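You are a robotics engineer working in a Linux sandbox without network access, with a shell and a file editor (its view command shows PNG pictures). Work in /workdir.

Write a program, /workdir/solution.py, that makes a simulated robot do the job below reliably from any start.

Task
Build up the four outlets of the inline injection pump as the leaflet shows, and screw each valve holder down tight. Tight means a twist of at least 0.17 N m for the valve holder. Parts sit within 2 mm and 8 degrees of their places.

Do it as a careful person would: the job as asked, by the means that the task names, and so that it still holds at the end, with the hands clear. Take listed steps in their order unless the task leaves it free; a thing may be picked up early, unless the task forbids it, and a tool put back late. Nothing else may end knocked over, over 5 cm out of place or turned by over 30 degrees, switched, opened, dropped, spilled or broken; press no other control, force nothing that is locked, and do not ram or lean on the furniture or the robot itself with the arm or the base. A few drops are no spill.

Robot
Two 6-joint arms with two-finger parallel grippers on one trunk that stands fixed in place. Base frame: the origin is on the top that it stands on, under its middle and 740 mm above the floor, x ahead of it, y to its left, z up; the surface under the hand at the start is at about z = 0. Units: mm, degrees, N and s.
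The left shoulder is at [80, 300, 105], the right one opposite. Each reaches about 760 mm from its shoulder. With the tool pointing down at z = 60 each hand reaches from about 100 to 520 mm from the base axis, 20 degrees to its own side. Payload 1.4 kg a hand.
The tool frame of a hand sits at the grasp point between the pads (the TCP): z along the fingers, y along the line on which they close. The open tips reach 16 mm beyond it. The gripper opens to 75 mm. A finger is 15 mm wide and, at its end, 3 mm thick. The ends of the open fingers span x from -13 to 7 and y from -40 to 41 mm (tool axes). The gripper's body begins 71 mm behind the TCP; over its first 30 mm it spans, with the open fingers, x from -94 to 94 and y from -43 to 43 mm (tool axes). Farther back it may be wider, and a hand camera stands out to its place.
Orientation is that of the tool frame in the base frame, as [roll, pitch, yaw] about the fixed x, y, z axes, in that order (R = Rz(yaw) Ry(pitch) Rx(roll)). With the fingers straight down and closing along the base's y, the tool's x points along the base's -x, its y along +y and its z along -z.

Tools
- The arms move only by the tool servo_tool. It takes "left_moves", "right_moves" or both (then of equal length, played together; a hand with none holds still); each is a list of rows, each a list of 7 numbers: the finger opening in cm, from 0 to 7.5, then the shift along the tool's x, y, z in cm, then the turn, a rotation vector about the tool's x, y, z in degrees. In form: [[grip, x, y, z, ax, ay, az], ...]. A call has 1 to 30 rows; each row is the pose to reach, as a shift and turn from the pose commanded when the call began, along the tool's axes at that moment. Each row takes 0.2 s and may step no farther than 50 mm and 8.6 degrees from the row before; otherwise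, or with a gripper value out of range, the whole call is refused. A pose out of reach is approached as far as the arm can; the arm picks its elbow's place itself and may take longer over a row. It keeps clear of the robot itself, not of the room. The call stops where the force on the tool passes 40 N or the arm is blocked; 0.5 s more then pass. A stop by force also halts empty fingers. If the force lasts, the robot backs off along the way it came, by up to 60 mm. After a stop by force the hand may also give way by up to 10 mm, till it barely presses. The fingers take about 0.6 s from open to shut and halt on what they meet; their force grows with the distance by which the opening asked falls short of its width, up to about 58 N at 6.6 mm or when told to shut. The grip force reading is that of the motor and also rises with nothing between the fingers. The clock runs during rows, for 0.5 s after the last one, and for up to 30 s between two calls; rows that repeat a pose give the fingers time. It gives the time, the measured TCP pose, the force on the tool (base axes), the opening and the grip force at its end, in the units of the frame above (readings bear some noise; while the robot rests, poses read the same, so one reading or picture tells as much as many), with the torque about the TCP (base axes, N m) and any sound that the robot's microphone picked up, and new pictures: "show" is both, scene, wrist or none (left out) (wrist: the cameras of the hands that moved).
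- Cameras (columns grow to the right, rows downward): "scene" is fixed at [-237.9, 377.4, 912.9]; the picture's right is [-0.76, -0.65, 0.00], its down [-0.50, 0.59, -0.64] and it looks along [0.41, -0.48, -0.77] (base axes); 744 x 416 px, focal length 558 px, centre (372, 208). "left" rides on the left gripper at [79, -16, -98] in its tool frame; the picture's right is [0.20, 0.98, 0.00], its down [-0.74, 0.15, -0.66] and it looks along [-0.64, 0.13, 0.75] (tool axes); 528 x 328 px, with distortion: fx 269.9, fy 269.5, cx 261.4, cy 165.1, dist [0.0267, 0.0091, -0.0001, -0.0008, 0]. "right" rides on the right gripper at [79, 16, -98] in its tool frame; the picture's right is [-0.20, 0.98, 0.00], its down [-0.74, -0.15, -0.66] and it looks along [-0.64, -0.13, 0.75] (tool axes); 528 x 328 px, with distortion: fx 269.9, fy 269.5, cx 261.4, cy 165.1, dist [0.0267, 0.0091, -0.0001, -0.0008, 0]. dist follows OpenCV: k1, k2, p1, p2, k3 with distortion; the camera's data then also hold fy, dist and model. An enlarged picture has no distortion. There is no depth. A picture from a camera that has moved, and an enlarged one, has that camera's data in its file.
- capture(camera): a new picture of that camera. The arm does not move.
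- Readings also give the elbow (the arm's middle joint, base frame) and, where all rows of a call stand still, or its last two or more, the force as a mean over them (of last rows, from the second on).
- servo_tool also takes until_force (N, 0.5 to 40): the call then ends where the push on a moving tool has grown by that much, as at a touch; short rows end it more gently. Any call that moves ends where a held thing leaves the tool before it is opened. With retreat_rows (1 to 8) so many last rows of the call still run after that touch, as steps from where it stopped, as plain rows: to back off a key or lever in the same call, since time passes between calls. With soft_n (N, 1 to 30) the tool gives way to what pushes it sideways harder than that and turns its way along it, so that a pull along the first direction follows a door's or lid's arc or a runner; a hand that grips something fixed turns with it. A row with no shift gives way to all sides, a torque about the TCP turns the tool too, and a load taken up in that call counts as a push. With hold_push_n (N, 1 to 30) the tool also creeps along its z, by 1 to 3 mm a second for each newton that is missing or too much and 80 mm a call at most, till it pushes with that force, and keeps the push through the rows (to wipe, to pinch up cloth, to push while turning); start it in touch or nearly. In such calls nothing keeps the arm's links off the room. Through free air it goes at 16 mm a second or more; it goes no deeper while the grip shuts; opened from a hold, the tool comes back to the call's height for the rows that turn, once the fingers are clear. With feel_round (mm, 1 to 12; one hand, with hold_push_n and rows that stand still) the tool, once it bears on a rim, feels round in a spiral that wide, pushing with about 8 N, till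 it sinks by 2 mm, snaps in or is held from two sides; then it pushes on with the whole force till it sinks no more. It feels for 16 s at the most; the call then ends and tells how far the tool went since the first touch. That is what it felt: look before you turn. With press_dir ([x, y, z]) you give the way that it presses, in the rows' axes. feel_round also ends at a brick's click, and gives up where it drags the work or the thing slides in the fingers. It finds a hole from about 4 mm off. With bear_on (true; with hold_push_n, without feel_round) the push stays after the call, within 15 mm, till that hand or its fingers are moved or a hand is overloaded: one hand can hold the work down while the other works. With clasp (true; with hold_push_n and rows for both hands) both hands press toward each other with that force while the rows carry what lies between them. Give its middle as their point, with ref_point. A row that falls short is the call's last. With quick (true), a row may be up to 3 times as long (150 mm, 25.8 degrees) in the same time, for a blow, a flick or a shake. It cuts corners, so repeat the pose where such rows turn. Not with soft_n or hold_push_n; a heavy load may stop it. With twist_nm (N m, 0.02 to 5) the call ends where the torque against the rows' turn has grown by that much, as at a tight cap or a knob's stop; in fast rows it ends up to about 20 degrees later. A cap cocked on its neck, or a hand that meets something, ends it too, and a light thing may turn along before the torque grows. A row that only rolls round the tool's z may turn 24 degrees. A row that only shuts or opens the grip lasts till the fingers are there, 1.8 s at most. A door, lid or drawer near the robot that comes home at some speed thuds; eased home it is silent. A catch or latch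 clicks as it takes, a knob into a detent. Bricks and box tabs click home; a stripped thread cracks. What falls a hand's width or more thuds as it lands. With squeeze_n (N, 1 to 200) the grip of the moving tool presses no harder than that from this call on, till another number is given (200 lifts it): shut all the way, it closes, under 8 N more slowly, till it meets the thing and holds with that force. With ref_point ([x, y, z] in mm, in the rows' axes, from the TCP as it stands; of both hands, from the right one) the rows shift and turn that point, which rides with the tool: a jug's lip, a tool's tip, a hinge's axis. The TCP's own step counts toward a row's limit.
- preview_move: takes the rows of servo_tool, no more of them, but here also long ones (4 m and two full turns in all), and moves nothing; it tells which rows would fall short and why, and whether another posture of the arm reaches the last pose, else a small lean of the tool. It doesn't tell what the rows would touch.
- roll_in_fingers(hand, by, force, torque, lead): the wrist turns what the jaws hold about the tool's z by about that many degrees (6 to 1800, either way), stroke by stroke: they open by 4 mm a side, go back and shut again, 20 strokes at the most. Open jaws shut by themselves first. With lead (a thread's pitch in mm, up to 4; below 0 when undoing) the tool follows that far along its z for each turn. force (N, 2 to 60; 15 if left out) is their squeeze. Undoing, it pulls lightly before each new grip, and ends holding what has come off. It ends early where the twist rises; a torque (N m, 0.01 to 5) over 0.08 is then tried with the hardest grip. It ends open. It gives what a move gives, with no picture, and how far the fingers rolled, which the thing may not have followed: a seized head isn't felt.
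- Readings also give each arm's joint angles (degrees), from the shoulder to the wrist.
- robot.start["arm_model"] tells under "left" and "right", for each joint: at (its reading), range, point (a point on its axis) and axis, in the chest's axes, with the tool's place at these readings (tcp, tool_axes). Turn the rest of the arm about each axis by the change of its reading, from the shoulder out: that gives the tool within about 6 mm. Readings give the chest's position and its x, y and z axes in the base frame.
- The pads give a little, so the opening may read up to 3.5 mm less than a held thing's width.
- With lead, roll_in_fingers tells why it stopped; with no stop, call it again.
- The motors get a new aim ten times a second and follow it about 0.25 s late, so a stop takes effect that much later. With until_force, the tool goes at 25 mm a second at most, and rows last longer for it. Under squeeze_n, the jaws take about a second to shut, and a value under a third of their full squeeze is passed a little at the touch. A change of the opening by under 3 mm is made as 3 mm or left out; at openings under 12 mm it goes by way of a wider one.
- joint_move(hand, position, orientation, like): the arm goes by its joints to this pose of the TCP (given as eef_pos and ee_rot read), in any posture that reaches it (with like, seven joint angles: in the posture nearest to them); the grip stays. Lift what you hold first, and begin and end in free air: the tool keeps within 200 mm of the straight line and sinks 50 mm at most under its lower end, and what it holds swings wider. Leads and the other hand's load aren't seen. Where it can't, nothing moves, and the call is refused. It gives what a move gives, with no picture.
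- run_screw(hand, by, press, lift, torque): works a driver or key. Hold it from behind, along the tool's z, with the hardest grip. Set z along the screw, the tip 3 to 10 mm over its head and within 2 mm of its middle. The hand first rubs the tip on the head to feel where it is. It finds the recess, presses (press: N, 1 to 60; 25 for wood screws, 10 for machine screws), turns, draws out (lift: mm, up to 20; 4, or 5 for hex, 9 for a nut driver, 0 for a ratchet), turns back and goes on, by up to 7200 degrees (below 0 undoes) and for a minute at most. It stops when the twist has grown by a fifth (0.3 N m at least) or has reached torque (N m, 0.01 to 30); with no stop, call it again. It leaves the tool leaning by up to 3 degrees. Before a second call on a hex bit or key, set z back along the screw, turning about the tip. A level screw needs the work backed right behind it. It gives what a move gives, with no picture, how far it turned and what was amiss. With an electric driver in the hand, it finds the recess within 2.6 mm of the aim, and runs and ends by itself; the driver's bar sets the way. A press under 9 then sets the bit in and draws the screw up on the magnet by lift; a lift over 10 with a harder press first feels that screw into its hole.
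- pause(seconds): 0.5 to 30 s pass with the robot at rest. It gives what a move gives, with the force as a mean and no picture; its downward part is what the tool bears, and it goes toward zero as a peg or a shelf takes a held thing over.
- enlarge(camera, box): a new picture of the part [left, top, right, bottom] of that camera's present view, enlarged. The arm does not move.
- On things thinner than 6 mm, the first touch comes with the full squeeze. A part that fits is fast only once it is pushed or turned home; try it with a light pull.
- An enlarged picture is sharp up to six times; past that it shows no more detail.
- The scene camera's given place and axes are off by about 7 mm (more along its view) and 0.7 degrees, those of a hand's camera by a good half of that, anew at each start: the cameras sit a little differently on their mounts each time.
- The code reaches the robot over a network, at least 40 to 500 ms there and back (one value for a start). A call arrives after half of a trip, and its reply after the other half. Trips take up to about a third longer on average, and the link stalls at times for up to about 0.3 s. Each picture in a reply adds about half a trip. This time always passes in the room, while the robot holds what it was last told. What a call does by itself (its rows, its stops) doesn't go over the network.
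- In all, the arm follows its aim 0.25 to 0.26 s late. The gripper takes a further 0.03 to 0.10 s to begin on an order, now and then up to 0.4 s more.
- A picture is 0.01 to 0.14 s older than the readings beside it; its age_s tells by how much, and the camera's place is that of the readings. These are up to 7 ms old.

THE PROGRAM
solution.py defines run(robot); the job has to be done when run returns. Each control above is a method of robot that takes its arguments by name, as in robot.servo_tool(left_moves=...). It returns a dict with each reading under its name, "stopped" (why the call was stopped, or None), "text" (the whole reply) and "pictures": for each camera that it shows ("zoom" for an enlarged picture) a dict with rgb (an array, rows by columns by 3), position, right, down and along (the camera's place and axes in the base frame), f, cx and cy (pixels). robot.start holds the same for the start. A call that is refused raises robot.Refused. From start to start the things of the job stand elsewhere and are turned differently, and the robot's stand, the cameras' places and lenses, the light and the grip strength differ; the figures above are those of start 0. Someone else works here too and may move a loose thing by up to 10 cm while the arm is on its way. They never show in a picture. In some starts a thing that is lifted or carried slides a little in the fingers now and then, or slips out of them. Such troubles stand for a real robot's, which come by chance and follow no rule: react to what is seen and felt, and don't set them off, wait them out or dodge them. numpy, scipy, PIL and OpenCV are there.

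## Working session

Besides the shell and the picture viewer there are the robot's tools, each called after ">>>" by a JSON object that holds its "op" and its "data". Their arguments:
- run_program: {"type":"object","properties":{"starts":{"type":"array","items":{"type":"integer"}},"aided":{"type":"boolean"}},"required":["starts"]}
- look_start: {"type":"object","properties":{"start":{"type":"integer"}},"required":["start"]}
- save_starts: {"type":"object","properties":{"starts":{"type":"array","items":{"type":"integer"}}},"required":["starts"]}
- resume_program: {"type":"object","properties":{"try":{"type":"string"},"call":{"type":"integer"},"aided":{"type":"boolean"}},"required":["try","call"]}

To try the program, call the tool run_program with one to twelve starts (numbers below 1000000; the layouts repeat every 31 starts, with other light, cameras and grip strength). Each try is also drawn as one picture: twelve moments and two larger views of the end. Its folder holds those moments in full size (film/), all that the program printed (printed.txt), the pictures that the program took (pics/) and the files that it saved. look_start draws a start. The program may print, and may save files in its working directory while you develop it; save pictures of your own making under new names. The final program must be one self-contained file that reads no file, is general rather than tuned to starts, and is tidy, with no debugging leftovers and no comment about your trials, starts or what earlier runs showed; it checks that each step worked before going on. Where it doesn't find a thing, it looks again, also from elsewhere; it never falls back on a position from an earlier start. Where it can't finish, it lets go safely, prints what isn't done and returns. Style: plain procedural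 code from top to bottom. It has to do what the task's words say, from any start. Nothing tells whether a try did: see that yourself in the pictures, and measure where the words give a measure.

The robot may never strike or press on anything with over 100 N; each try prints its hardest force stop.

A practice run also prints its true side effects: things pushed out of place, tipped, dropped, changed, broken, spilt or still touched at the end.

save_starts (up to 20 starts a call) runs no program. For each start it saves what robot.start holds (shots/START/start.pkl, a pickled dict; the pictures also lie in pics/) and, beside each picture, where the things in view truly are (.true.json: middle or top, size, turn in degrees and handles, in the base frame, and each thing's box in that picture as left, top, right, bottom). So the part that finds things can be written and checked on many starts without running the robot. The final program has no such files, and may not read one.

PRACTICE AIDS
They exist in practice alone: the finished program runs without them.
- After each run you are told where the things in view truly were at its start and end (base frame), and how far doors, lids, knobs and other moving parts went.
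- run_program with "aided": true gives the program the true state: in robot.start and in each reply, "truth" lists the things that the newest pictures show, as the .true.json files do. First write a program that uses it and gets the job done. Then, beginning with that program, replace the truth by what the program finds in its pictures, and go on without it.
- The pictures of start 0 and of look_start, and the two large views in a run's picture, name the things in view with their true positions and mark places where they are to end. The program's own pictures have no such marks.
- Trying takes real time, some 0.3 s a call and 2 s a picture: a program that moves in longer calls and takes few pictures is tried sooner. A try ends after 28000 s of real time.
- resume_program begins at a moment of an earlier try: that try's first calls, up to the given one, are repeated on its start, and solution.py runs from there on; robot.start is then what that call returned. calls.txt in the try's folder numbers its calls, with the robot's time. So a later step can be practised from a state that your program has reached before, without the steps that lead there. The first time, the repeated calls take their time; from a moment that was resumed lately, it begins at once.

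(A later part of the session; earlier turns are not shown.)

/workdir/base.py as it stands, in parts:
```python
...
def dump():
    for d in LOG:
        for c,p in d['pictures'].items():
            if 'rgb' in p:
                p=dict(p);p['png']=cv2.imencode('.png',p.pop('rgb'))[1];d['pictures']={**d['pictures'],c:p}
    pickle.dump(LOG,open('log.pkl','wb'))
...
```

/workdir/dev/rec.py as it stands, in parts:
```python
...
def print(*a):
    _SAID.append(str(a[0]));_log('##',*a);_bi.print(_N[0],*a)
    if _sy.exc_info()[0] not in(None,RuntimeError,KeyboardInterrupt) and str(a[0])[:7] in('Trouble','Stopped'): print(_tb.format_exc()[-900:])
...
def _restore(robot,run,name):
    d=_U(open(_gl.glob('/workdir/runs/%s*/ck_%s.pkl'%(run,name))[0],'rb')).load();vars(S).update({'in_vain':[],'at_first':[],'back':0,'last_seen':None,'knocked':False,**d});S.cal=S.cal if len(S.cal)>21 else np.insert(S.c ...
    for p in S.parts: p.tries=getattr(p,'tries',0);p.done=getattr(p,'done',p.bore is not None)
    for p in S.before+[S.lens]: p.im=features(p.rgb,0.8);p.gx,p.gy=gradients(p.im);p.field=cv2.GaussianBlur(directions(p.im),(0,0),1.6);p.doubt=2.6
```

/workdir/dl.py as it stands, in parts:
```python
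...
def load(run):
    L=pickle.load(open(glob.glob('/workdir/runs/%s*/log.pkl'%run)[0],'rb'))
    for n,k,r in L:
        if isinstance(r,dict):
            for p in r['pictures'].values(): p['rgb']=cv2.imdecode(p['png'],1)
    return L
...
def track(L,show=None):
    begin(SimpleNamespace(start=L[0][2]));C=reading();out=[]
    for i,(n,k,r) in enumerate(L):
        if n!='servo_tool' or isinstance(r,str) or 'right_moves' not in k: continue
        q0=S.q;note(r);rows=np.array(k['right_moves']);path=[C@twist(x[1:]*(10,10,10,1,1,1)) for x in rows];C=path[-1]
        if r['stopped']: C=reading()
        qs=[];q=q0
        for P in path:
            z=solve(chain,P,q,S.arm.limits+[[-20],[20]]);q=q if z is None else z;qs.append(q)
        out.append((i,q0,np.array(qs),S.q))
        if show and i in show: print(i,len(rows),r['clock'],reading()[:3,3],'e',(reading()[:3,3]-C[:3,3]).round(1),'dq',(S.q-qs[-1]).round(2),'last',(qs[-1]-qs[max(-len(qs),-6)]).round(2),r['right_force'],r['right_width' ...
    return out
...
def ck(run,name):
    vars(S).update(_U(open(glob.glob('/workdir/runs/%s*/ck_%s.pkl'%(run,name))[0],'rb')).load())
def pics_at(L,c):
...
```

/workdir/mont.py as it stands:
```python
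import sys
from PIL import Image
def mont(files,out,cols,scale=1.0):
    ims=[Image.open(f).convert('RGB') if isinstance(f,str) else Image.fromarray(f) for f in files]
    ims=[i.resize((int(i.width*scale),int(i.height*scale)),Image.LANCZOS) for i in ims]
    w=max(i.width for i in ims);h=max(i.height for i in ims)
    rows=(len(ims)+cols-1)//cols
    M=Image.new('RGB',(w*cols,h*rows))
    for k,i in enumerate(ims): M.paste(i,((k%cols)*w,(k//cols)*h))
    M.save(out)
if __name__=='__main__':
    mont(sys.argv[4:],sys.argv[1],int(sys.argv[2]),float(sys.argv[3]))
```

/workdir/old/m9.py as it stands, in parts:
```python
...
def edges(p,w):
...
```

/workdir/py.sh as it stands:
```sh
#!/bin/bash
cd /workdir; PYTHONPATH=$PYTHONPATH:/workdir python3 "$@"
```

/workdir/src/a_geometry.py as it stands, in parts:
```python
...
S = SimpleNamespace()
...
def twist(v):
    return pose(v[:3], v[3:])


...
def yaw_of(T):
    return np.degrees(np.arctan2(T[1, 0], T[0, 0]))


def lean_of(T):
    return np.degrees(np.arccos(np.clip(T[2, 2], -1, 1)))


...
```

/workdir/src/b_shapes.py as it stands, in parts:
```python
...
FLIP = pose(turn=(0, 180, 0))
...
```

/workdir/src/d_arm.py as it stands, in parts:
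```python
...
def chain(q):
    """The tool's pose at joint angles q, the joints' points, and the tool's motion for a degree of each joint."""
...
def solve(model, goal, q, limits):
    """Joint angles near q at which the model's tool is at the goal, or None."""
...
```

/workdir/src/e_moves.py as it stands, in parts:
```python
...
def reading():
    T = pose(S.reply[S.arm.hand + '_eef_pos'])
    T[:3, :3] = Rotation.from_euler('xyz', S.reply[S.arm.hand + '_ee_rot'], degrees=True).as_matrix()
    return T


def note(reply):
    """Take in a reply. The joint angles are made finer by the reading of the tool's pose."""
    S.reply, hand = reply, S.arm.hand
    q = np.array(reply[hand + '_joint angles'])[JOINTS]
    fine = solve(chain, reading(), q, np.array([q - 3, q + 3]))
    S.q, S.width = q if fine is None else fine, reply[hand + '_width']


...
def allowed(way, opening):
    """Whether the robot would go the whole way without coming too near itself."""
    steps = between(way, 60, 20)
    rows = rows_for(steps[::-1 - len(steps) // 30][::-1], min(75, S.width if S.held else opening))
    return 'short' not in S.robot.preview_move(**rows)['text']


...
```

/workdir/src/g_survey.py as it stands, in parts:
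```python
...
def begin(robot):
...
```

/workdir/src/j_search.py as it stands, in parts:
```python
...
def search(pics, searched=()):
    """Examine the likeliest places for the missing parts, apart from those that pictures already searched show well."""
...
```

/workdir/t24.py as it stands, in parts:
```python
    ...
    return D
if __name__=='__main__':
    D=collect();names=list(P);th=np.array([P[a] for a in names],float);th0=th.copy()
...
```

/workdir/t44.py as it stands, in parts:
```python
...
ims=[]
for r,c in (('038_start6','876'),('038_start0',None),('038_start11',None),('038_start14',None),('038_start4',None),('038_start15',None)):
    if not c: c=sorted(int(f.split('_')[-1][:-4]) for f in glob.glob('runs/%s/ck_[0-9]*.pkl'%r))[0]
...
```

View /workdir/runs/038_start6/film/00_0s.png

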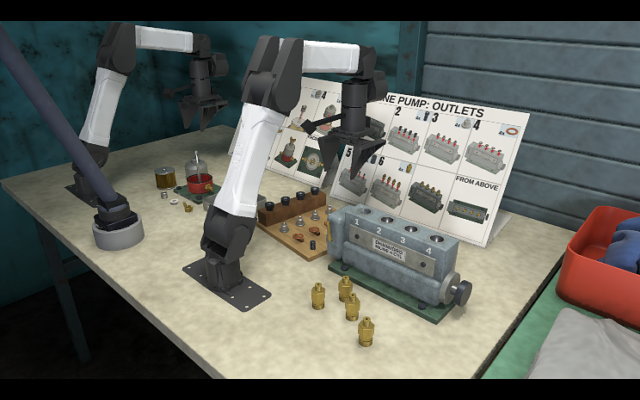

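```bash
cd /workdir && mkdir -p keep && cat > t45.py <<'E'
from dl import *
import re
def previews(run,a,b):
    L=load(run)
    begin(SimpleNamespace(start=L[0][2]))
    out=[]
    C=reading()
    for c in range(1,b):
        n,k,r=L[c]
        if n=='servo_tool' and 'right_moves' in k:
            x=np.array(k['right_moves'][-1]);C=C@twist(x[1:]*(10,10,10,1,1,1));note(r)
            if r['stopped']: C=reading()
        if n!='preview_move' or c<a or 'right_moves' not in k: continue
        rows=np.array(k['right_moves']);q=S.q;qs=[]
        for x in rows:
            P=reading()@twist(x[1:]*(10,10,10,1,1,1));z=solve(chain,P,q,S.arm.limits+[[-20],[20]]);q=q if z is None else z;qs.append(q)
        m=re.search(r'short: row ([\d, ]+)',r['text'])
        bad=[int(v) for v in m[1].replace(',',' ').split()] if m else []
        out.append((c,rows[0][0],np.array(qs),bad,r['text']))
    return out
if __name__=='__main__':
  for c,w,qs,bad,t in previews('038_start11',647,800)[::2]:
    P=chain(qs[-1])[0]
    print(c,round(w,1),qs[-1].round(0),P[:3,3].round(0),'lean',round(lean_of(P@FLIP)),'yaw',round(yaw_of(P)),len(qs),bad,re.findall(r'short by ([\d.]+)',t), 'other' if 'other posture' in t else '')
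E
./py.sh t45.py; grep -n "PLAN valve holder" runs/030_start11/detail.txt | cut -c1-150
```

```text
647 3.3 [ 61. -30. 147.  64.  89. -51.] [ 136. -227.   35.] lean 1 yaw -68 14 [13, 14] ['9.0'] 
649 3.3 [ 61. -31. 147.  65.  89. -51.] [ 136. -227.   39.] lean 1 yaw -68 14 [13, 14] ['9.0'] 
651 3.3 [ 65. -27. 146.  65.  92. -47.] [ 135. -226.   37.] lean 4 yaw -68 14 [13, 14] ['8.0'] 
653 3.3 [ 69. -23. 146.  64.  95. -43.] [ 135. -226.   35.] lean 8 yaw -68 14 [13, 14] ['7.0'] 
655 3.3 [ 69. -23. 145.  65.  95. -43.] [ 135. -226.   39.] lean 8 yaw -68 14 [13, 14] ['5.0'] 
657 3.3 [ 72. -19. 144.  65.  97. -40.] [ 135. -225.   37.] lean 12 yaw -68 14 [13, 14] ['4.0'] 
659 3.3 [ 75. -15. 144.  65.  99. -37.] [ 135. -225.   35.] lean 16 yaw -68 14 [14] ['54.0'] 
661 3.3 [ 75. -15. 143.  66.  99. -36.] [ 134. -224.   38.] lean 16 yaw -68 14 [14] ['52.0'] 
663 3.3 [ 77. -11. 142.  66. 101. -34.] [ 134. -224.   37.] lean 20 yaw -68 14 [14] ['52.0'] 
665 3.3 [ 79.  -5. 141.  66. 103. -30.] [ 134. -224.   35.] lean 25 yaw -68 14 [14] ['42.0'] 
667 3.3 [ 80.  -6. 140.  67. 103. -30.] [ 134. -222.   38.] lean 25 yaw -68 14 [14] ['38.0'] 
669 3.3 [ 82.  -0. 139.  68. 105. -27.] [ 133. -221.   38.] lean 30 yaw -68 14 [14] ['39.0'] 
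671 2.3 [ 59. -30. 143.  67.  89. -43.] [ 136. -227.   51.] lean 1 yaw -78 13 [12, 13] ['5.0'] 
673 2.3 [ 61. -31. 144.  68.  89. -51.] [ 136. -227.   51.] lean 1 yaw -68 14 [13, 14] ['9.0'] 
675 2.3 [ 66. -37. 146.  72.  89. -77.] [ 137. -228.   51.] lean 1 yaw -38 15 [14, 15] ['16.0'] 
677 2.3 [ 59. -30. 143.  68.  89. -43.] [ 136. -227.   53.] lean 1 yaw -78 13 [12, 13] ['5.0'] 
679 2.3 [ 61. -31. 144.  69.  89. -51.] [ 136. -227.   53.] lean 1 yaw -68 14 [13, 14] ['9.0'] 
681 2.3 [ 66. -37. 146.  72.  89. -77.] [ 137. -228.   53.] lean 1 yaw -38 15 [14, 15] ['16.0'] 
683 2.3 [ 59. -30. 142.  68.  89. -43.] [ 136. -227.   55.] lean 1 yaw -78 13 [12, 13] ['5.0'] 
685 2.3 [ 61. -31. 143.  69.  89. -51.] [ 136. -227.   55.] lean 1 yaw -68 14 [13, 14] ['9.0'] 
687 2.3 [ 65. -37. 146.  73.  89. -77.] [ 137. -228.   55.] lean 1 yaw -38 15 [14, 15] ['16.0'] 
689 2.3 [ 58. -37. 146.  71.  85. -74.] [ 137. -228.   51.] lean 5 yaw -48 15 [14, 15] ['13.0'] 
691 2.3 [ 59. -38. 146.  73.  85. -83.] [ 137. -228.   51.] lean 5 yaw -38 15 [14, 15] ['16.0'] 
693 2.3 [ 56. -34. 145.  68.  86. -56.] [ 136. -227.   51.] lean 5 yaw -68 14 [13, 14] ['11.0'] 
695 2.3 [ 58. -37. 145.  71.  85. -74.] [ 137. -228.   53.] lean 5 yaw -48 15 [14, 15] ['13.0'] 
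697 2.3 [ 59. -38. 146.  73.  85. -83.] [ 137. -228.   53.] lean 5 yaw -38 15 [14, 15] ['14.0'] 
699 2.3 [ 56. -34. 144.  69.  85. -56.] [ 136. -228.   53.] lean 5 yaw -68 14 [13, 14] ['11.0'] 
701 2.3 [ 58. -37. 145.  72.  85. -74.] [ 137. -228.   55.] lean 5 yaw -48 15 [14, 15] ['13.0'] 
703 2.3 [ 59. -38. 145.  73.  85. -84.] [ 137. -228.   55.] lean 5 yaw -38 15 [14, 15] ['16.0'] 
705 2.3 [ 56. -34. 144.  69.  85. -56.] [ 136. -228.   55.] lean 5 yaw -68 14 [13, 14] ['11.0'] 
707 2.3 [ 59. -24. 141.  67.  91. -33.] [ 136. -226.   51.] lean 4 yaw -88 13 [13] ['23.0'] 
709 2.3 [ 70. -33. 145.  70.  93. -62.] [ 136. -227.   51.] lean 4 yaw -48 15 [14, 15] ['11.0'] 
711 2.3 [ 72. -36. 147.  71.  93. -71.] [ 136. -228.   51.] lean 4 yaw -38 15 [14, 15] ['16.0'] 
713 2.3 [ 59. -24. 141.  68.  91. -33.] [ 136. -225.   53.] lean 4 yaw -88 13 [13] ['22.0'] 
715 2.3 [ 70. -33. 145.  71.  93. -62.] [ 136. -227.   53.] lean 4 yaw -48 15 [14, 15] ['11.0'] 
717 2.3 [ 72. -36. 146.  72.  93. -71.] [ 136. -228.   53.] lean 4 yaw -38 15 [14, 15] ['16.0'] 
719 2.3 [ 65. -28. 142.  69.  92. -47.] [ 136. -226.   55.] lean 4 yaw -68 14 [13, 14] ['8.0'] 
721 2.3 [ 70. -33. 145.  71.  93. -62.] [ 136. -227.   55.] lean 4 yaw -48 15 [14, 15] ['11.0'] 
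723 2.3 [ 72. -36. 146.  72.  93. -71.] [ 136. -227.   55.] lean 4 yaw -38 15 [14, 15] ['16.0'] 
725 2.3 [ 52. -38. 146.  73.  81. -90.] [ 138. -228.   51.] lean 9 yaw -38 15 [14, 15] ['14.0'] 
727 2.3 [ 52. -37. 145.  70.  81. -70.] [ 137. -228.   51.] lean 9 yaw -58 14 [13, 14] ['13.0'] 
729 2.3 [ 51. -36. 145.  69.  82. -61.] [ 136. -228.   51.] lean 9 yaw -68 14 [13, 14] ['12.0'] 
731 2.3 [ 52. -38. 145.  74.  81. -90.] [ 138. -228.   53.] lean 9 yaw -38 15 [14, 15] ['14.0'] 
733 2.3 [ 52. -37. 145.  71.  81. -71.] [ 137. -228.   53.] lean 9 yaw -58 14 [13, 14] ['13.0'] 
735 2.3 [ 51. -37. 145.  69.  82. -61.] [ 137. -228.   53.] lean 9 yaw -68 14 [13, 14] ['12.0'] 
737 2.3 [ 52. -38. 145.  74.  81. -90.] [ 138. -228.   54.] lean 9 yaw -38 15 [14, 15] ['14.0'] 
739 2.3 [ 51. -37. 144.  71.  81. -71.] [ 137. -228.   55.] lean 9 yaw -58 14 [13, 14] ['13.0'] 
741 2.3 [ 51. -37. 144.  70.  82. -61.] [ 137. -228.   55.] lean 9 yaw -68 14 [13, 14] ['12.0'] 
743 2.3 [ 69. -24. 142.  68.  95. -43.] [ 135. -226.   51.] lean 8 yaw -68 14 [13, 14] ['5.0'] 
745 2.3 [ 62. -20. 140.  68.  93. -30.] [ 136. -225.   51.] lean 8 yaw -88 13 [13] ['25.0'] 
747 2.3 [ 77. -34. 147.  71.  96. -65.] [ 136. -227.   51.] lean 8 yaw -38 15 [14, 15] ['14.0'] 
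749 2.3 [ 69. -25. 142.  69.  95. -43.] [ 135. -226.   53.] lean 8 yaw -68 14 [13, 14] ['5.0'] 
751 2.3 [ 62. -20. 140.  68.  93. -30.] [ 136. -225.   53.] lean 8 yaw -88 13 [13] ['22.0'] 
753 2.3 [ 77. -34. 146.  71.  96. -65.] [ 135. -227.   53.] lean 8 yaw -38 15 [14, 15] ['14.0'] 
755 2.3 [ 69. -25. 142.  69.  95. -43.] [ 135. -226.   55.] lean 8 yaw -68 14 [13, 14] ['5.0'] 
757 2.3 [ 62. -20. 139.  69.  93. -30.] [ 136. -224.   55.] lean 8 yaw -88 13 [13] ['21.0'] 
759 2.3 [ 78. -34. 146.  72.  96. -65.] [ 135. -227.   54.] lean 8 yaw -38 15 [14, 15] ['15.0'] 
761 2.3 [ 45. -38. 145.  71.  77. -77.] [ 137. -228.   51.] lean 13 yaw -58 14 [13, 14] ['15.0'] 
763 2.3 [ 40. -37. 145.  76. 101. 108.] [ 138. -222.   51.] lean 11 yaw 112 6 [5, 6] ['14.0'] 
765 2.3 [  45.  -36.  145.   76.   78. -107.] [ 139. -228.   51.] lean 13 yaw -28 16 [15, 16] ['17.0'] 
767 2.3 [ 45. -38. 145.  72.  77. -77.] [ 137. -229.   53.] lean 13 yaw -58 14 [13, 14] ['15.0'] 
769 2.3 [ 40. -37. 145.  76. 101. 108.] [ 137. -222.   53.] lean 11 yaw 112 6 [5, 6] ['14.0'] 
771 2.3 [  45.  -36.  144.   77.   78. -108.] [ 139. -228.   53.] lean 13 yaw -28 16 [15, 16] ['17.0'] 
773 2.3 [ 45. -38. 145.  72.  77. -77.] [ 138. -229.   54.] lean 13 yaw -58 14 [13, 14] ['15.0'] 
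775 2.3 [ 45. -37. 144.  76.  77. -97.] [ 139. -229.   54.] lean 13 yaw -38 15 [14, 15] ['14.0'] 
777 2.3 [ 41. -40. 146.  65.  96.  38.] [ 134. -224.   55.] lean 11 yaw -178 8 [8] ['22.0'] 
779 2.3 [ 72. -21. 142.  69.  97. -40.] [ 135. -225.   51.] lean 12 yaw -68 14 [13, 14] ['4.0'] 
781 2.3 [ 79. -27. 145.  70.  99. -53.] [ 135. -227.   51.] lean 12 yaw -48 15 [14, 15] ['9.0'] 
783 2.3 [ 82. -31. 147.  71. 100. -59.] [ 135. -227.   51.] lean 12 yaw -38 15 [14, 15] ['14.0'] 
785 2.3 [ 72. -21. 141.  69.  97. -40.] [ 135. -225.   53.] lean 12 yaw -68 14 [13, 14] ['4.0'] 
787 2.3 [ 79. -27. 145.  70.  99. -52.] [ 135. -226.   53.] lean 12 yaw -48 15 [14, 15] ['9.0'] 
789 2.3 [ 83. -31. 146.  71. 100. -59.] [ 135. -227.   53.] lean 12 yaw -38 15 [14, 15] ['14.0'] 
791 2.3 [ 72. -21. 141.  70.  97. -40.] [ 135. -225.   55.] lean 12 yaw -68 14 [13, 14] ['4.0'] 
793 2.3 [ 79. -27. 144.  71.  99. -52.] [ 135. -226.   55.] lean 12 yaw -48 15 [14, 15] ['9.0'] 
795 2.3 [ 83. -31. 146.  72. 100. -59.] [ 135. -227.   54.] lean 12 yaw -38 15 [14, 15] ['14.0'] 
797 2.3 [ 46. -37. 145.  73. 105.  94.] [ 136. -222.   51.] lean 15 yaw 133 6 [5, 6] ['9.0'] 
799 2.3 [ 44. -45. 148.  63.  97.  31.] [ 134. -225.   51.] lean 15 yaw -168 9 [] [] 
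245: 617 PLAN valve holder bore 3 (141.3 -326.6 -0.4 lean 1 head 35) None cpu 1.7
246: 617 PLAN valve holder bore 3 (136.0 -220.5 -0.7 lean 0 head -2) None cpu 1.9
247: 617 PLAN valve holder bore 3 (117.3 -153.3 12.2 lean 90 head -82) None cpu 0.9
248: 617 PLAN valve holder bore 3 (99.6 -93.3 0.4 lean 0 head 32) ('tilt', 20, 'yaw', 0, 22) cpu 1.8
311: 839 PLAN valve holder bore 2 (141.3 -326.7 -0.4 lean 1 head 35) None cpu 1.8
312: 839 PLAN valve holder bore 2 (135.8 -220.6 -0.7 lean 0 head -2) None cpu 2.3
313: 839 PLAN valve holder bore 2 (117.0 -153.5 12.2 lean 90 head -82) None cpu 1.0
314: 839 PLAN valve holder bore - (141.3 -326.7 -0.4 lean 1 head 35) ('tilt', -36, 'yaw', -120, 22) cpu 1.1
326: 868 PLAN valve holder bore 2 (135.8 -220.6 -0.7 lean 0 head -2) None cpu 2.2
327: 868 PLAN valve holder bore 2 (117.0 -153.5 12.2 lean 90 head -82) None cpu 1.0
328: 868 PLAN valve holder bore 2 (302.4 -348.1 0.4 lean 0 head 14) ('tilt', 16, 'yaw', 0, 22) cpu 1.7
391:1090 PLAN valve holder bore 1 (135.8 -220.6 -0.7 lean 0 head -2) None cpu 2.5
392:1090 PLAN valve holder bore 1 (117.0 -153.4 12.2 lean 90 head -82) None cpu 1.0
393:1090 PLAN valve holder bore - (135.8 -220.6 -0.7 lean 0 head -2) ('tilt', -12, 'yaw', 120, 22) cpu 1.1
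399:1098 PLAN valve holder bore 1 (137.5 -218.7 -0.9 lean 0 head -3) None cpu 2.2
400:1098 PLAN valve holder bore 1 (117.0 -153.4 12.2 lean 90 head -82) None cpu 1.0
401:1098 PLAN valve holder bore - (137.5 -218.7 -0.9 lean 0 head -3) ('tilt', -4, 'yaw', 120, 22) cpu 1.2
412:1123 PLAN valve holder bore 1 (117.0 -153.4 12.2 lean 90 head -82) None cpu 1.0
413:1123 PLAN valve holder bore 1 (104.8 -25.0 0.5 lean 0 head 30) ('tilt', 12, 'yaw', 60, 22) cpu 1.4
434:1167 PLAN valve holder bore 1 (117.0 -153.4 12.2 lean 90 head -82) None cpu 1.2
435:1167 PLAN valve holder bore 1 (214.1 -160.2 125.7 lean 1 head 35) ('tilt', 12, 'yaw', 0, 22) cpu 1.1
454:1196 PLAN valve holder bore 1 (117.0 -153.4 12.2 lean 90 head -82) None cpu 1.1
455:1196 PLAN valve holder bore 1 (105.4 -25.2 0.2 lean 0 head 30) ('tilt', 12, 'yaw', 60, 22) cpu 1.5
498:1333 PLAN valve holder bore 0 (116.6 -153.5 12.2 lean 90 head -82) None cpu 1.3
499:1333 PLAN valve holder bore - (116.6 -153.5 12.2 lean 90 head -82) ('tilt', -85, 'yaw', 130, 22) cpu 2.7
510:1356 PLAN valve holder bore 0 (106.6 -4.7 12.3 lean 90 head -90) None cpu 1.3
511:1356 PLAN valve holder bore - (106.6 -4.7 12.3 lean 90 head -90) ('tilt', -48, 'yaw', 140, 22) cpu 1.0
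522:1381 PLAN valve holder bore 0 (301.5 -348.3 -0.0 lean 0 head 46) ('tilt', 12, 'yaw', 0, 22) cpu 1.4
```

```bash
cd /workdir && cat > t46.py <<'E'
from t45 import *
import os
data=[];seen=set()
for run in sorted(glob.glob('runs/03[5-8]_start*')):
    if not os.path.exists(run+'/log.pkl'): continue
    L=pickle.load(open(run+'/log.pkl','rb'));n=len(L)
    if not any(x[0]=='preview_move' for x in L): continue
    del L
    for c,w,qs,bad,t in previews(run[5:],0,n):
        key=(run,round(w,1),tuple(qs[-1].round(0)),tuple(bad))
        if key in seen: continue
        seen.add(key)
        m=re.search(r'row (\d+): ([^;]*); short by ([\d.]+) mm and ([\d.]+)',t)
        data.append((run[5:],c,w,qs,bad,m and (m[2],float(m[3]),float(m[4]))))
    print(run,len(data),flush=True)
pickle.dump(data,open('keep/previews.pkl','wb'))
from collections import Counter
print(Counter(d[5] and d[5][0] for d in data))
for q in ([20,-16,130,80,90,0],[0,-61,130,80,90,0],[-20,-64,130,80,90,0],[-120,-76,130,80,90,0],[0,-10,150,60,90,0],[-80,-67,90,60,90,0],[-80,-76,110,70,90,0],[100,-10,90,60,90,0]):
    T,p,_=chain(np.array(q,float));print(q,T[:3,3].round(),'lean',round(lean_of(T@FLIP)),'cam',(T@S.camera)[:3,3].round(),p[1:].round().tolist())
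E
./py.sh t46.py 2>&1 | tail -16
```

```text
runs/035_start0 968
runs/035_start10 1085
runs/035_start11 3454
runs/035_start12 3568
runs/035_start13 3705
runs/035_start14 3918
runs/035_start8 4025
runs/035_start9 4140
Traceback (most recent call last):
  File "/workdir/t46.py", line 9, in <module>
    for c,w,qs,bad,t in previews(run[5:],0,n):
                        ~~~~~~~~^^^^^^^^^^^^^
  File "/workdir/t45.py", line 9, in previews
    n,k,r=L[c]
          ~^^^
IndexError: list index out of range
```

```bash
cd /workdir && sed -i "s#glob.glob('/workdir/runs/%s\*/log.pkl'%run)\[0\]#sorted(glob.glob('/workdir/runs/%s*/log.pkl'%run),key=len)[0]#; s#glob.glob('/workdir/runs/%s\*/ck_%s.pkl'%(run,name))\[0\]#sorted(glob.glob('/workdir/runs/%s*/ck_%s.pkl'%(run,name)),key=len)[0]#" dl.py && sed -i "s#_gl.glob('/workdir/runs/%s\*/ck_%s.pkl'%(run,name))\[0\]#sorted(_gl.glob('/workdir/runs/%s*/ck_%s.pkl'%(run,name)),key=len)[0]#" dev/rec.py && time ./py.sh t46.py 2>&1 | tail -12
```

```text
runs/038_start3 9339
runs/038_start4 10075
runs/038_start6 10427
Counter({"the arm would meet the robot's body": 7707, None: 2701, 'joint 4 at its end (1 is at the shoulder)': 11, 'joint 6 at its end (1 is at the shoulder)': 8})
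[20, -16, 130, 80, 90, 0] [ 149. -268.   91.] lean 14 cam [  94. -271.  206.] [[79.0, -293.0, 105.0], [10.0, -318.0, 359.0], [244.0, -233.0, 314.0], [263.0, -226.0, 233.0], [219.0, -242.0, 208.0]]
[0, -61, 130, 80, 90, 0] [ 142. -300.  148.] lean 31 cam [  24. -285.  192.] [[80.0, -300.0, 105.0], [-151.0, -300.0, 233.0], [56.0, -300.0, 377.0], [128.0, -300.0, 334.0], [113.0, -300.0, 283.0]]
[-20, -64, 130, 80, 90, 0] [ 135. -328.  151.] lean 34 cam [  28. -272.  189.] [[79.0, -307.0, 105.0], [-144.0, -226.0, 221.0], [43.0, -294.0, 375.0], [113.0, -319.0, 336.0], [101.0, -315.0, 285.0]]
[-120, -76, 130, 80, 90, 0] [  26. -360.  163.] lean 46 cam [ 102. -259.  174.] [[50.0, -318.0, 105.0], [178.0, -96.0, 169.0], [97.0, -237.0, 361.0], [56.0, -307.0, 338.0], [57.0, -305.0, 285.0]]
[0, -10, 150, 60, 90, 0] [ 114. -300.    5.] lean 20 cam [  74. -285.  124.] [[80.0, -300.0, 105.0], [34.0, -300.0, 365.0], [238.0, -300.0, 216.0], [249.0, -300.0, 133.0], [200.0, -300.0, 113.0]]
[-80, -67, 90, 60, 90, 0] [  71. -361.  443.] lean 97 cam [  71. -271.  352.] [[63.0, -320.0, 105.0], [21.0, -81.0, 208.0], [28.0, -120.0, 457.0], [40.0, -188.0, 505.0], [47.0, -227.0, 470.0]]
[-80, -76, 110, 70, 90, 0] [  73. -373.  305.] lean 76 cam [  68. -257.  252.] [[63.0, -320.0, 105.0], [19.0, -68.0, 169.0], [34.0, -153.0, 405.0], [48.0, -234.0, 426.0], [53.0, -258.0, 379.0]]
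[100, -10, 90, 60, 90, 0] [  3.  21. 254.] lean 40 cam [   9. -104.  279.] [[57.0, -281.0, 105.0], [64.0, -326.0, 365.0], [24.0, -98.0, 467.0], [11.0, -22.0, 435.0], [12.0, -29.0, 383.0]]
real	4m27.839s
user	4m23.686s
sys	0m1.903s
```

```bash
cd /workdir && cat > t47.py <<'E'
from dl import *
from scipy.spatial import cKDTree
L=load('037_start14');begin(SimpleNamespace(start=L[0][2]))
data=pickle.load(open('keep/previews.pkl','rb'))
free=[];edge=[]
for run,c,w,qs,bad,m in data:
    if m and 'body' not in m[0]: continue
    n=bad[0]-1 if bad else len(qs)
    for q in qs[:n]:
        if q[2]>112: free.append(np.r_[q,w])
    if m and n>0:
        a,b=chain(qs[n-1])[0],chain(qs[n])[0];d=norm(a[:3,3]-b[:3,3])
        if d>m[1] and d>3: edge.append(np.r_[qs[n]+(qs[n-1]-qs[n])*m[1]/d,w,int(run[1:3]),int(run.split('start')[1]),c])
def uniq(a,r): 
    a=np.array(a);_,i=np.unique(np.round(a[:,:7]/r),axis=0,return_index=True);return a[i]
free=uniq(free,2);edge=uniq(edge,2);print(len(free),len(edge))
pickle.dump((free,edge),open('keep/edges.pkl','wb'))
for e in edge[np.random.RandomState(0).permutation(len(edge))[:60]]:
    T,p,_=chain(e[:6]);print(e.round(0),T[:3,3].round(),'lean',round(lean_of(T@FLIP)),'yaw',round(yaw_of(T)),'cam',(T@S.camera)[:3,3].round())
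E
./py.sh t47.py
```

```text
32411 2919
[  73.  -23.  136.   73.   98.  -38.    8.   35.   11. 1946.] [ 139. -213.   77.] lean 10 yaw -69 cam [ 141. -277.  185.]
[115. -41. 141.  70.  99. -97.   8.  35.   0. 691.] [  64. -141.   94.] lean 13 yaw 30 cam [ 131. -136.  202.]
[ 59. -34. 137.  72.  89. -42.   8.  35.  11. 715.] [ 142. -216.   84.] lean 5 yaw -78 cam [ 139. -304.  175.]
[  78.  -37.  137.   76.   98.  -53.    8.   35.   11. 4702.] [ 139. -210.   98.] lean 10 yaw -49 cam [ 163. -284.  198.]
[-122.  -26.  152.   23.   46.  -27.    3.   38.    4. 1000.] [  31. -534.   51.] lean 52 yaw 87 cam [  11. -409.   59.]
[  71.    0.  129.   80.  100.  -19.    2.   38.   11. 1686.] [ 135. -220.   75.] lean 30 yaw -88 cam [ 121. -238.  199.]
[ 81. -24. 136.  74.  98. -39.   3.  38.   0. 951.] [ 127. -207.   79.] lean 11 yaw -60 cam [ 140. -268.  189.]
[-99. -44. 157.  17.  83.  -6.   1.  38.   6. 745.] [  38. -541.   68.] lean 51 yaw 91 cam [  52. -415.   69.]
[  63.  -41.  135.   76.   90.  -57.    8.   35.   11. 1148.] [ 143. -213.  105.] lean 10 yaw -59 cam [ 162. -304.  192.]
[ -6. -31. 134.  84. 115.  95.   2.  38.  15. 710.] [ 170. -341.   94.] lean 25 yaw 81 cam [ 210. -234.  148.]
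[ -74.   -6.  133.   85.   67.   23.    2.   38.   11. 1811.] [ 157. -349.  103.] lean 39 yaw 79 cam [ 160. -349.  229.]
[ 92. -37. 146.  57. 108.  58.   8.  35.   0. 714.] [  72. -152.   52.] lean 23 yaw -149 cam [ -28. -199.  113.]
[  75.  -19.  132.   80.   99.  -36.    3.   38.   11. 2289.] [ 136. -222.   93.] lean 16 yaw -68 cam [ 141. -272.  209.]
[  52.  -34.  133.   80.   81.  -72.    2.   38.   11. 5026.] [ 143. -220.  101.] lean 9 yaw -56 cam [ 185. -304.  187.]
[  95.  -17.  138.   76.  109.  -41.    8.   35.   11. 4197.] [ 134. -203.   81.] lean 25 yaw -41 cam [ 143. -238.  202.]
[  75.   -6.  130.   77.  103.  -23.    8.   35.   11. 1668.] [ 139. -207.   77.] lean 24 yaw -80 cam [ 124. -242.  198.]
[ 119.  -23.  121.   64.  112.   54.    3.   38.    0. 2197.] [-18. -96. 135.] lean 28 yaw -120 cam [ -85. -191.  185.]
[ 46. -35. 134.  84. 105. 103.   2.  38.  11. 796.] [ 142. -217.   96.] lean 15 yaw 123 cam [ 100. -124.  170.]
[  85.  -22.  135.   81.  104.  -45.    2.   38.   11. 1644.] [ 137. -219.   95.] lean 19 yaw -48 cam [ 154. -260.  214.]
[ -53.  -13.  129.   84.   79.   27.    2.   38.   11. 1788.] [ 158. -342.  102.] lean 23 yaw 98 cam [ 166. -305.  223.]
[ 79. -15. 134.  73. 103. -31.   8.  35.  11. 713.] [ 140. -204.   77.] lean 17 yaw -70 cam [ 133. -256.  191.]
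[-76. -15. 132.  80.  77.  27.   2.  38.  14. 718.] [ 137. -375.   91.] lean 22 yaw 76 cam [ 155. -341.  211.]
[  72.  -22.  132.   79.   97.  -40.    2.   38.   11. 2417.] [ 137. -221.   95.] lean 12 yaw -68 cam [ 146. -279.  207.]
[  49.  -46.  135.   80.   80.  -89.    8.   35.   11. 3002.] [ 148. -218.  109.] lean 15 yaw -40 cam [ 199. -303.  187.]
[  95.  -16.  137.   76.  109.  -41.    8.   35.   11. 3141.] [ 134. -203.   80.] lean 26 yaw -41 cam [ 142. -236.  202.]
[ 93. -28. 139.  72. 103. -46.   8.  35.   0. 916.] [ 123. -193.   81.] lean 13 yaw -41 cam [ 148. -252.  190.]
[ 92. -27. 136.  78. 103. -48.   2.  38.   0. 714.] [ 126. -204.   93.] lean 15 yaw -40 cam [ 152. -253.  207.]
[105. -17. 137.  74. 109. -40.   8.  35.   0. 964.] [ 113. -185.   79.] lean 24 yaw -33 cam [ 128. -223.  199.]
[ 81. -32. 139.  70.  89. -76.   8.  35.  11. 914.] [ 120. -173.   76.] lean 4 yaw -22 cam [ 188. -223.  170.]
[  83.  -36.  153.   23.  112.   13.    2.   38.    4. 1465.] [140. -82.  54.] lean 45 yaw -113 cam [  61. -180.   68.]
[  5. -27. 141.  73. 108.  99.   3.  38.   3. 395.] [ 188. -300.   52.] lean 19 yaw 87 cam [ 215. -195.  119.]
[  69.  -21.  132.   79.   96.  -36.    2.   38.   11. 7732.] [ 136. -223.   92.] lean 11 yaw -75 cam [ 138. -282.  204.]
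[  45.  -35.  133.   79.   78.  -67.    2.   38.   11. 1986.] [ 145. -221.  101.] lean 13 yaw -68 cam [ 170. -317.  180.]
[  48.  -44.  135.   80.  105.   91.    8.   35.   11. 4756.] [ 141. -211.  107.] lean 17 yaw 135 cam [  70. -140.  184.]
[-27. -29. 141.  67.  95.  43.   2.  38.  15. 634.] [ 168. -337.   57.] lean 5 yaw 109 cam [ 158. -250.  148.]
[ -31.  -29.  134.   79.   89.   20.    2.   38.   11. 1411.] [ 143. -329.   94.] lean 4 yaw 129 cam [ 111. -264.  197.]
[  60.  -52.  143.   39.   78.   -9.    2.   38.    4. 1419.] [ 144. -103.  135.] lean 50 yaw -106 cam [  96. -221.  137.]
[  50.  -45.  135.   80.   80.  -88.    8.   35.   11. 1553.] [ 147. -218.  109.] lean 14 yaw -40 cam [ 198. -303.  187.]
[  52.  -45.  135.   78.   81.  -77.    8.   35.   11. 1247.] [ 146. -218.  109.] lean 14 yaw -49 cam [ 184. -310.  187.]
[-20. -34. 135.  76.  89. -45.   2.  38.  14. 609.] [ 152. -364.   95.] lean 3 yaw -155 cam [  70. -382.  189.]
[  53.  -33.  137.   74.   86.  -39.    2.   38.   11. 1903.] [ 137. -226.   84.] lean 4 yaw -88 cam [ 127. -312.  177.]
[  49.  -55.  153.   32.   68.    8.    2.   38.    4. 1494.] [ 138. -106.  100.] lean 53 yaw -142 cam [  65. -209.  109.]
[ 88. -24. 136.  77. 102. -42.   2.  38.   0. 712.] [ 126. -207.   88.] lean 15 yaw -50 cam [ 144. -259.  202.]
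[  39.  -45.  134.   80.   74.  -80.    8.   35.   11. 4118.] [ 148. -223.  115.] lean 20 yaw -58 cam [ 177. -326.  182.]
[  49.  -44.  159.   22.   68.    6.    2.   38.    4. 1163.] [142. -99.  49.] lean 48 yaw -138 cam [  73. -204.   70.]
[ -40.  -18.  130.   82.   85.   21.    2.   38.   11. 1776.] [ 150. -334.   98.] lean 15 yaw 119 cam [ 140. -283.  213.]
[  13.  -19.  136.   60.  107.   11.    2.   38.    4. 1530.] [ 212. -306.   58.] lean 17 yaw -178 cam [ 124. -268.  141.]
[ 70. -36. 146.  61. 106.  63.   3.  38.  11. 843.] [ 115. -178.   48.] lean 19 yaw -174 cam [   9. -174.  116.]
[  69.  -12.  132.   74.   99.  -23.    8.   35.   11. 4767.] [ 140. -211.   76.] lean 16 yaw -87 cam [ 122. -260.  191.]
[ -82.  -46.  158.   18.  103.   -3.    2.   38.    4. 1219.] [  51. -536.   71.] lean 52 yaw 102 cam [  68. -411.   69.]
[  86.  -40.  156.   20.  112.   -4.    2.   38.    4. 1402.] [141. -83.  58.] lean 48 yaw -89 cam [  87. -197.   67.]
[  72.  -12.  133.   77.   99.  -28.    2.   38.   11. 1642.] [ 134. -221.   77.] lean 20 yaw -78 cam [ 129. -263.  196.]
[-84. -39. 156.  19. 100.  -6.   8.  35.  14. 618.] [  53. -538.   56.] lean 46 yaw 104 cam [  63. -413.   68.]
[  79.  -28.  135.   80.   99.  -56.    2.   38.   11. 3084.] [ 139. -219.   98.] lean 11 yaw -45 cam [ 170. -270.  210.]
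[  53.  -45.  134.   81.  108.   86.    8.   35.   11. 4782.] [ 139. -212.  114.] lean 20 yaw 144 cam [  53. -150.  183.]
[  97.   -7.  134.   84.  115.  -32.    2.   38.   11. 3238.] [ 140. -210.  102.] lean 39 yaw -45 cam [ 126. -225.  227.]
[-64. -14. 133.  76.  82.  20.   2.  38.  14. 701.] [ 138. -371.   79.] lean 17 yaw 96 cam [ 144. -324.  196.]
[  73.  -15.  133.   74.  100.  -28.    8.   35.   11. 4126.] [ 139. -210.   77.] lean 16 yaw -79 cam [ 129. -262.  192.]
[  63.  -49.  159.   19.   85.   10.    2.   38.    4. 1456.] [145. -87.  65.] lean 51 yaw -133 cam [  70. -189.   71.]
[  91.  -16.  137.   75.  107.  -37.    8.   35.   11. 6073.] [ 132. -207.   78.] lean 23 yaw -50 cam [ 137. -247.  197.]
```

```bash
cd /workdir && ls && wc -l src/*.py
```

```text
__pycache__
base.py
dev
dl.py
e1.py
e2.py
e3.py
ed.py
errm.py
keep
kin.py
ld.py
meas.py
mk.sh
mont.py
old
pics
prof.py
pump_fit.pkl
py.sh
rs.sh
runs
shots
show_truth.py
solution.py
src
start0
summ.py
t1.py
t10.py
t11.py
t12.py
t13.py
t14.py
t15.py
t16.py
t17.py
t18.py
t19.py
t2.py
t20.py
t21.py
t22.py
t23.py
t24.py
t3.py
t4.py
t40.py
t41.py
t42.py
t43.py
t44.py
t45.py
t46.py
t47.py
t5.py
t6.py
t7.py
t8.py
t9.py
topview.py
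tray_fit.pkl
   82 src/a_geometry.py
  184 src/b_shapes.py
  201 src/c_vision.py
  128 src/d_arm.py
  243 src/e_moves.py
  206 src/f_looks.py
  202 src/g_survey.py
  179 src/h_plan.py
  295 src/i_handle.py
  243 src/j_search.py
   94 src/m_main.py
 2057 total
```

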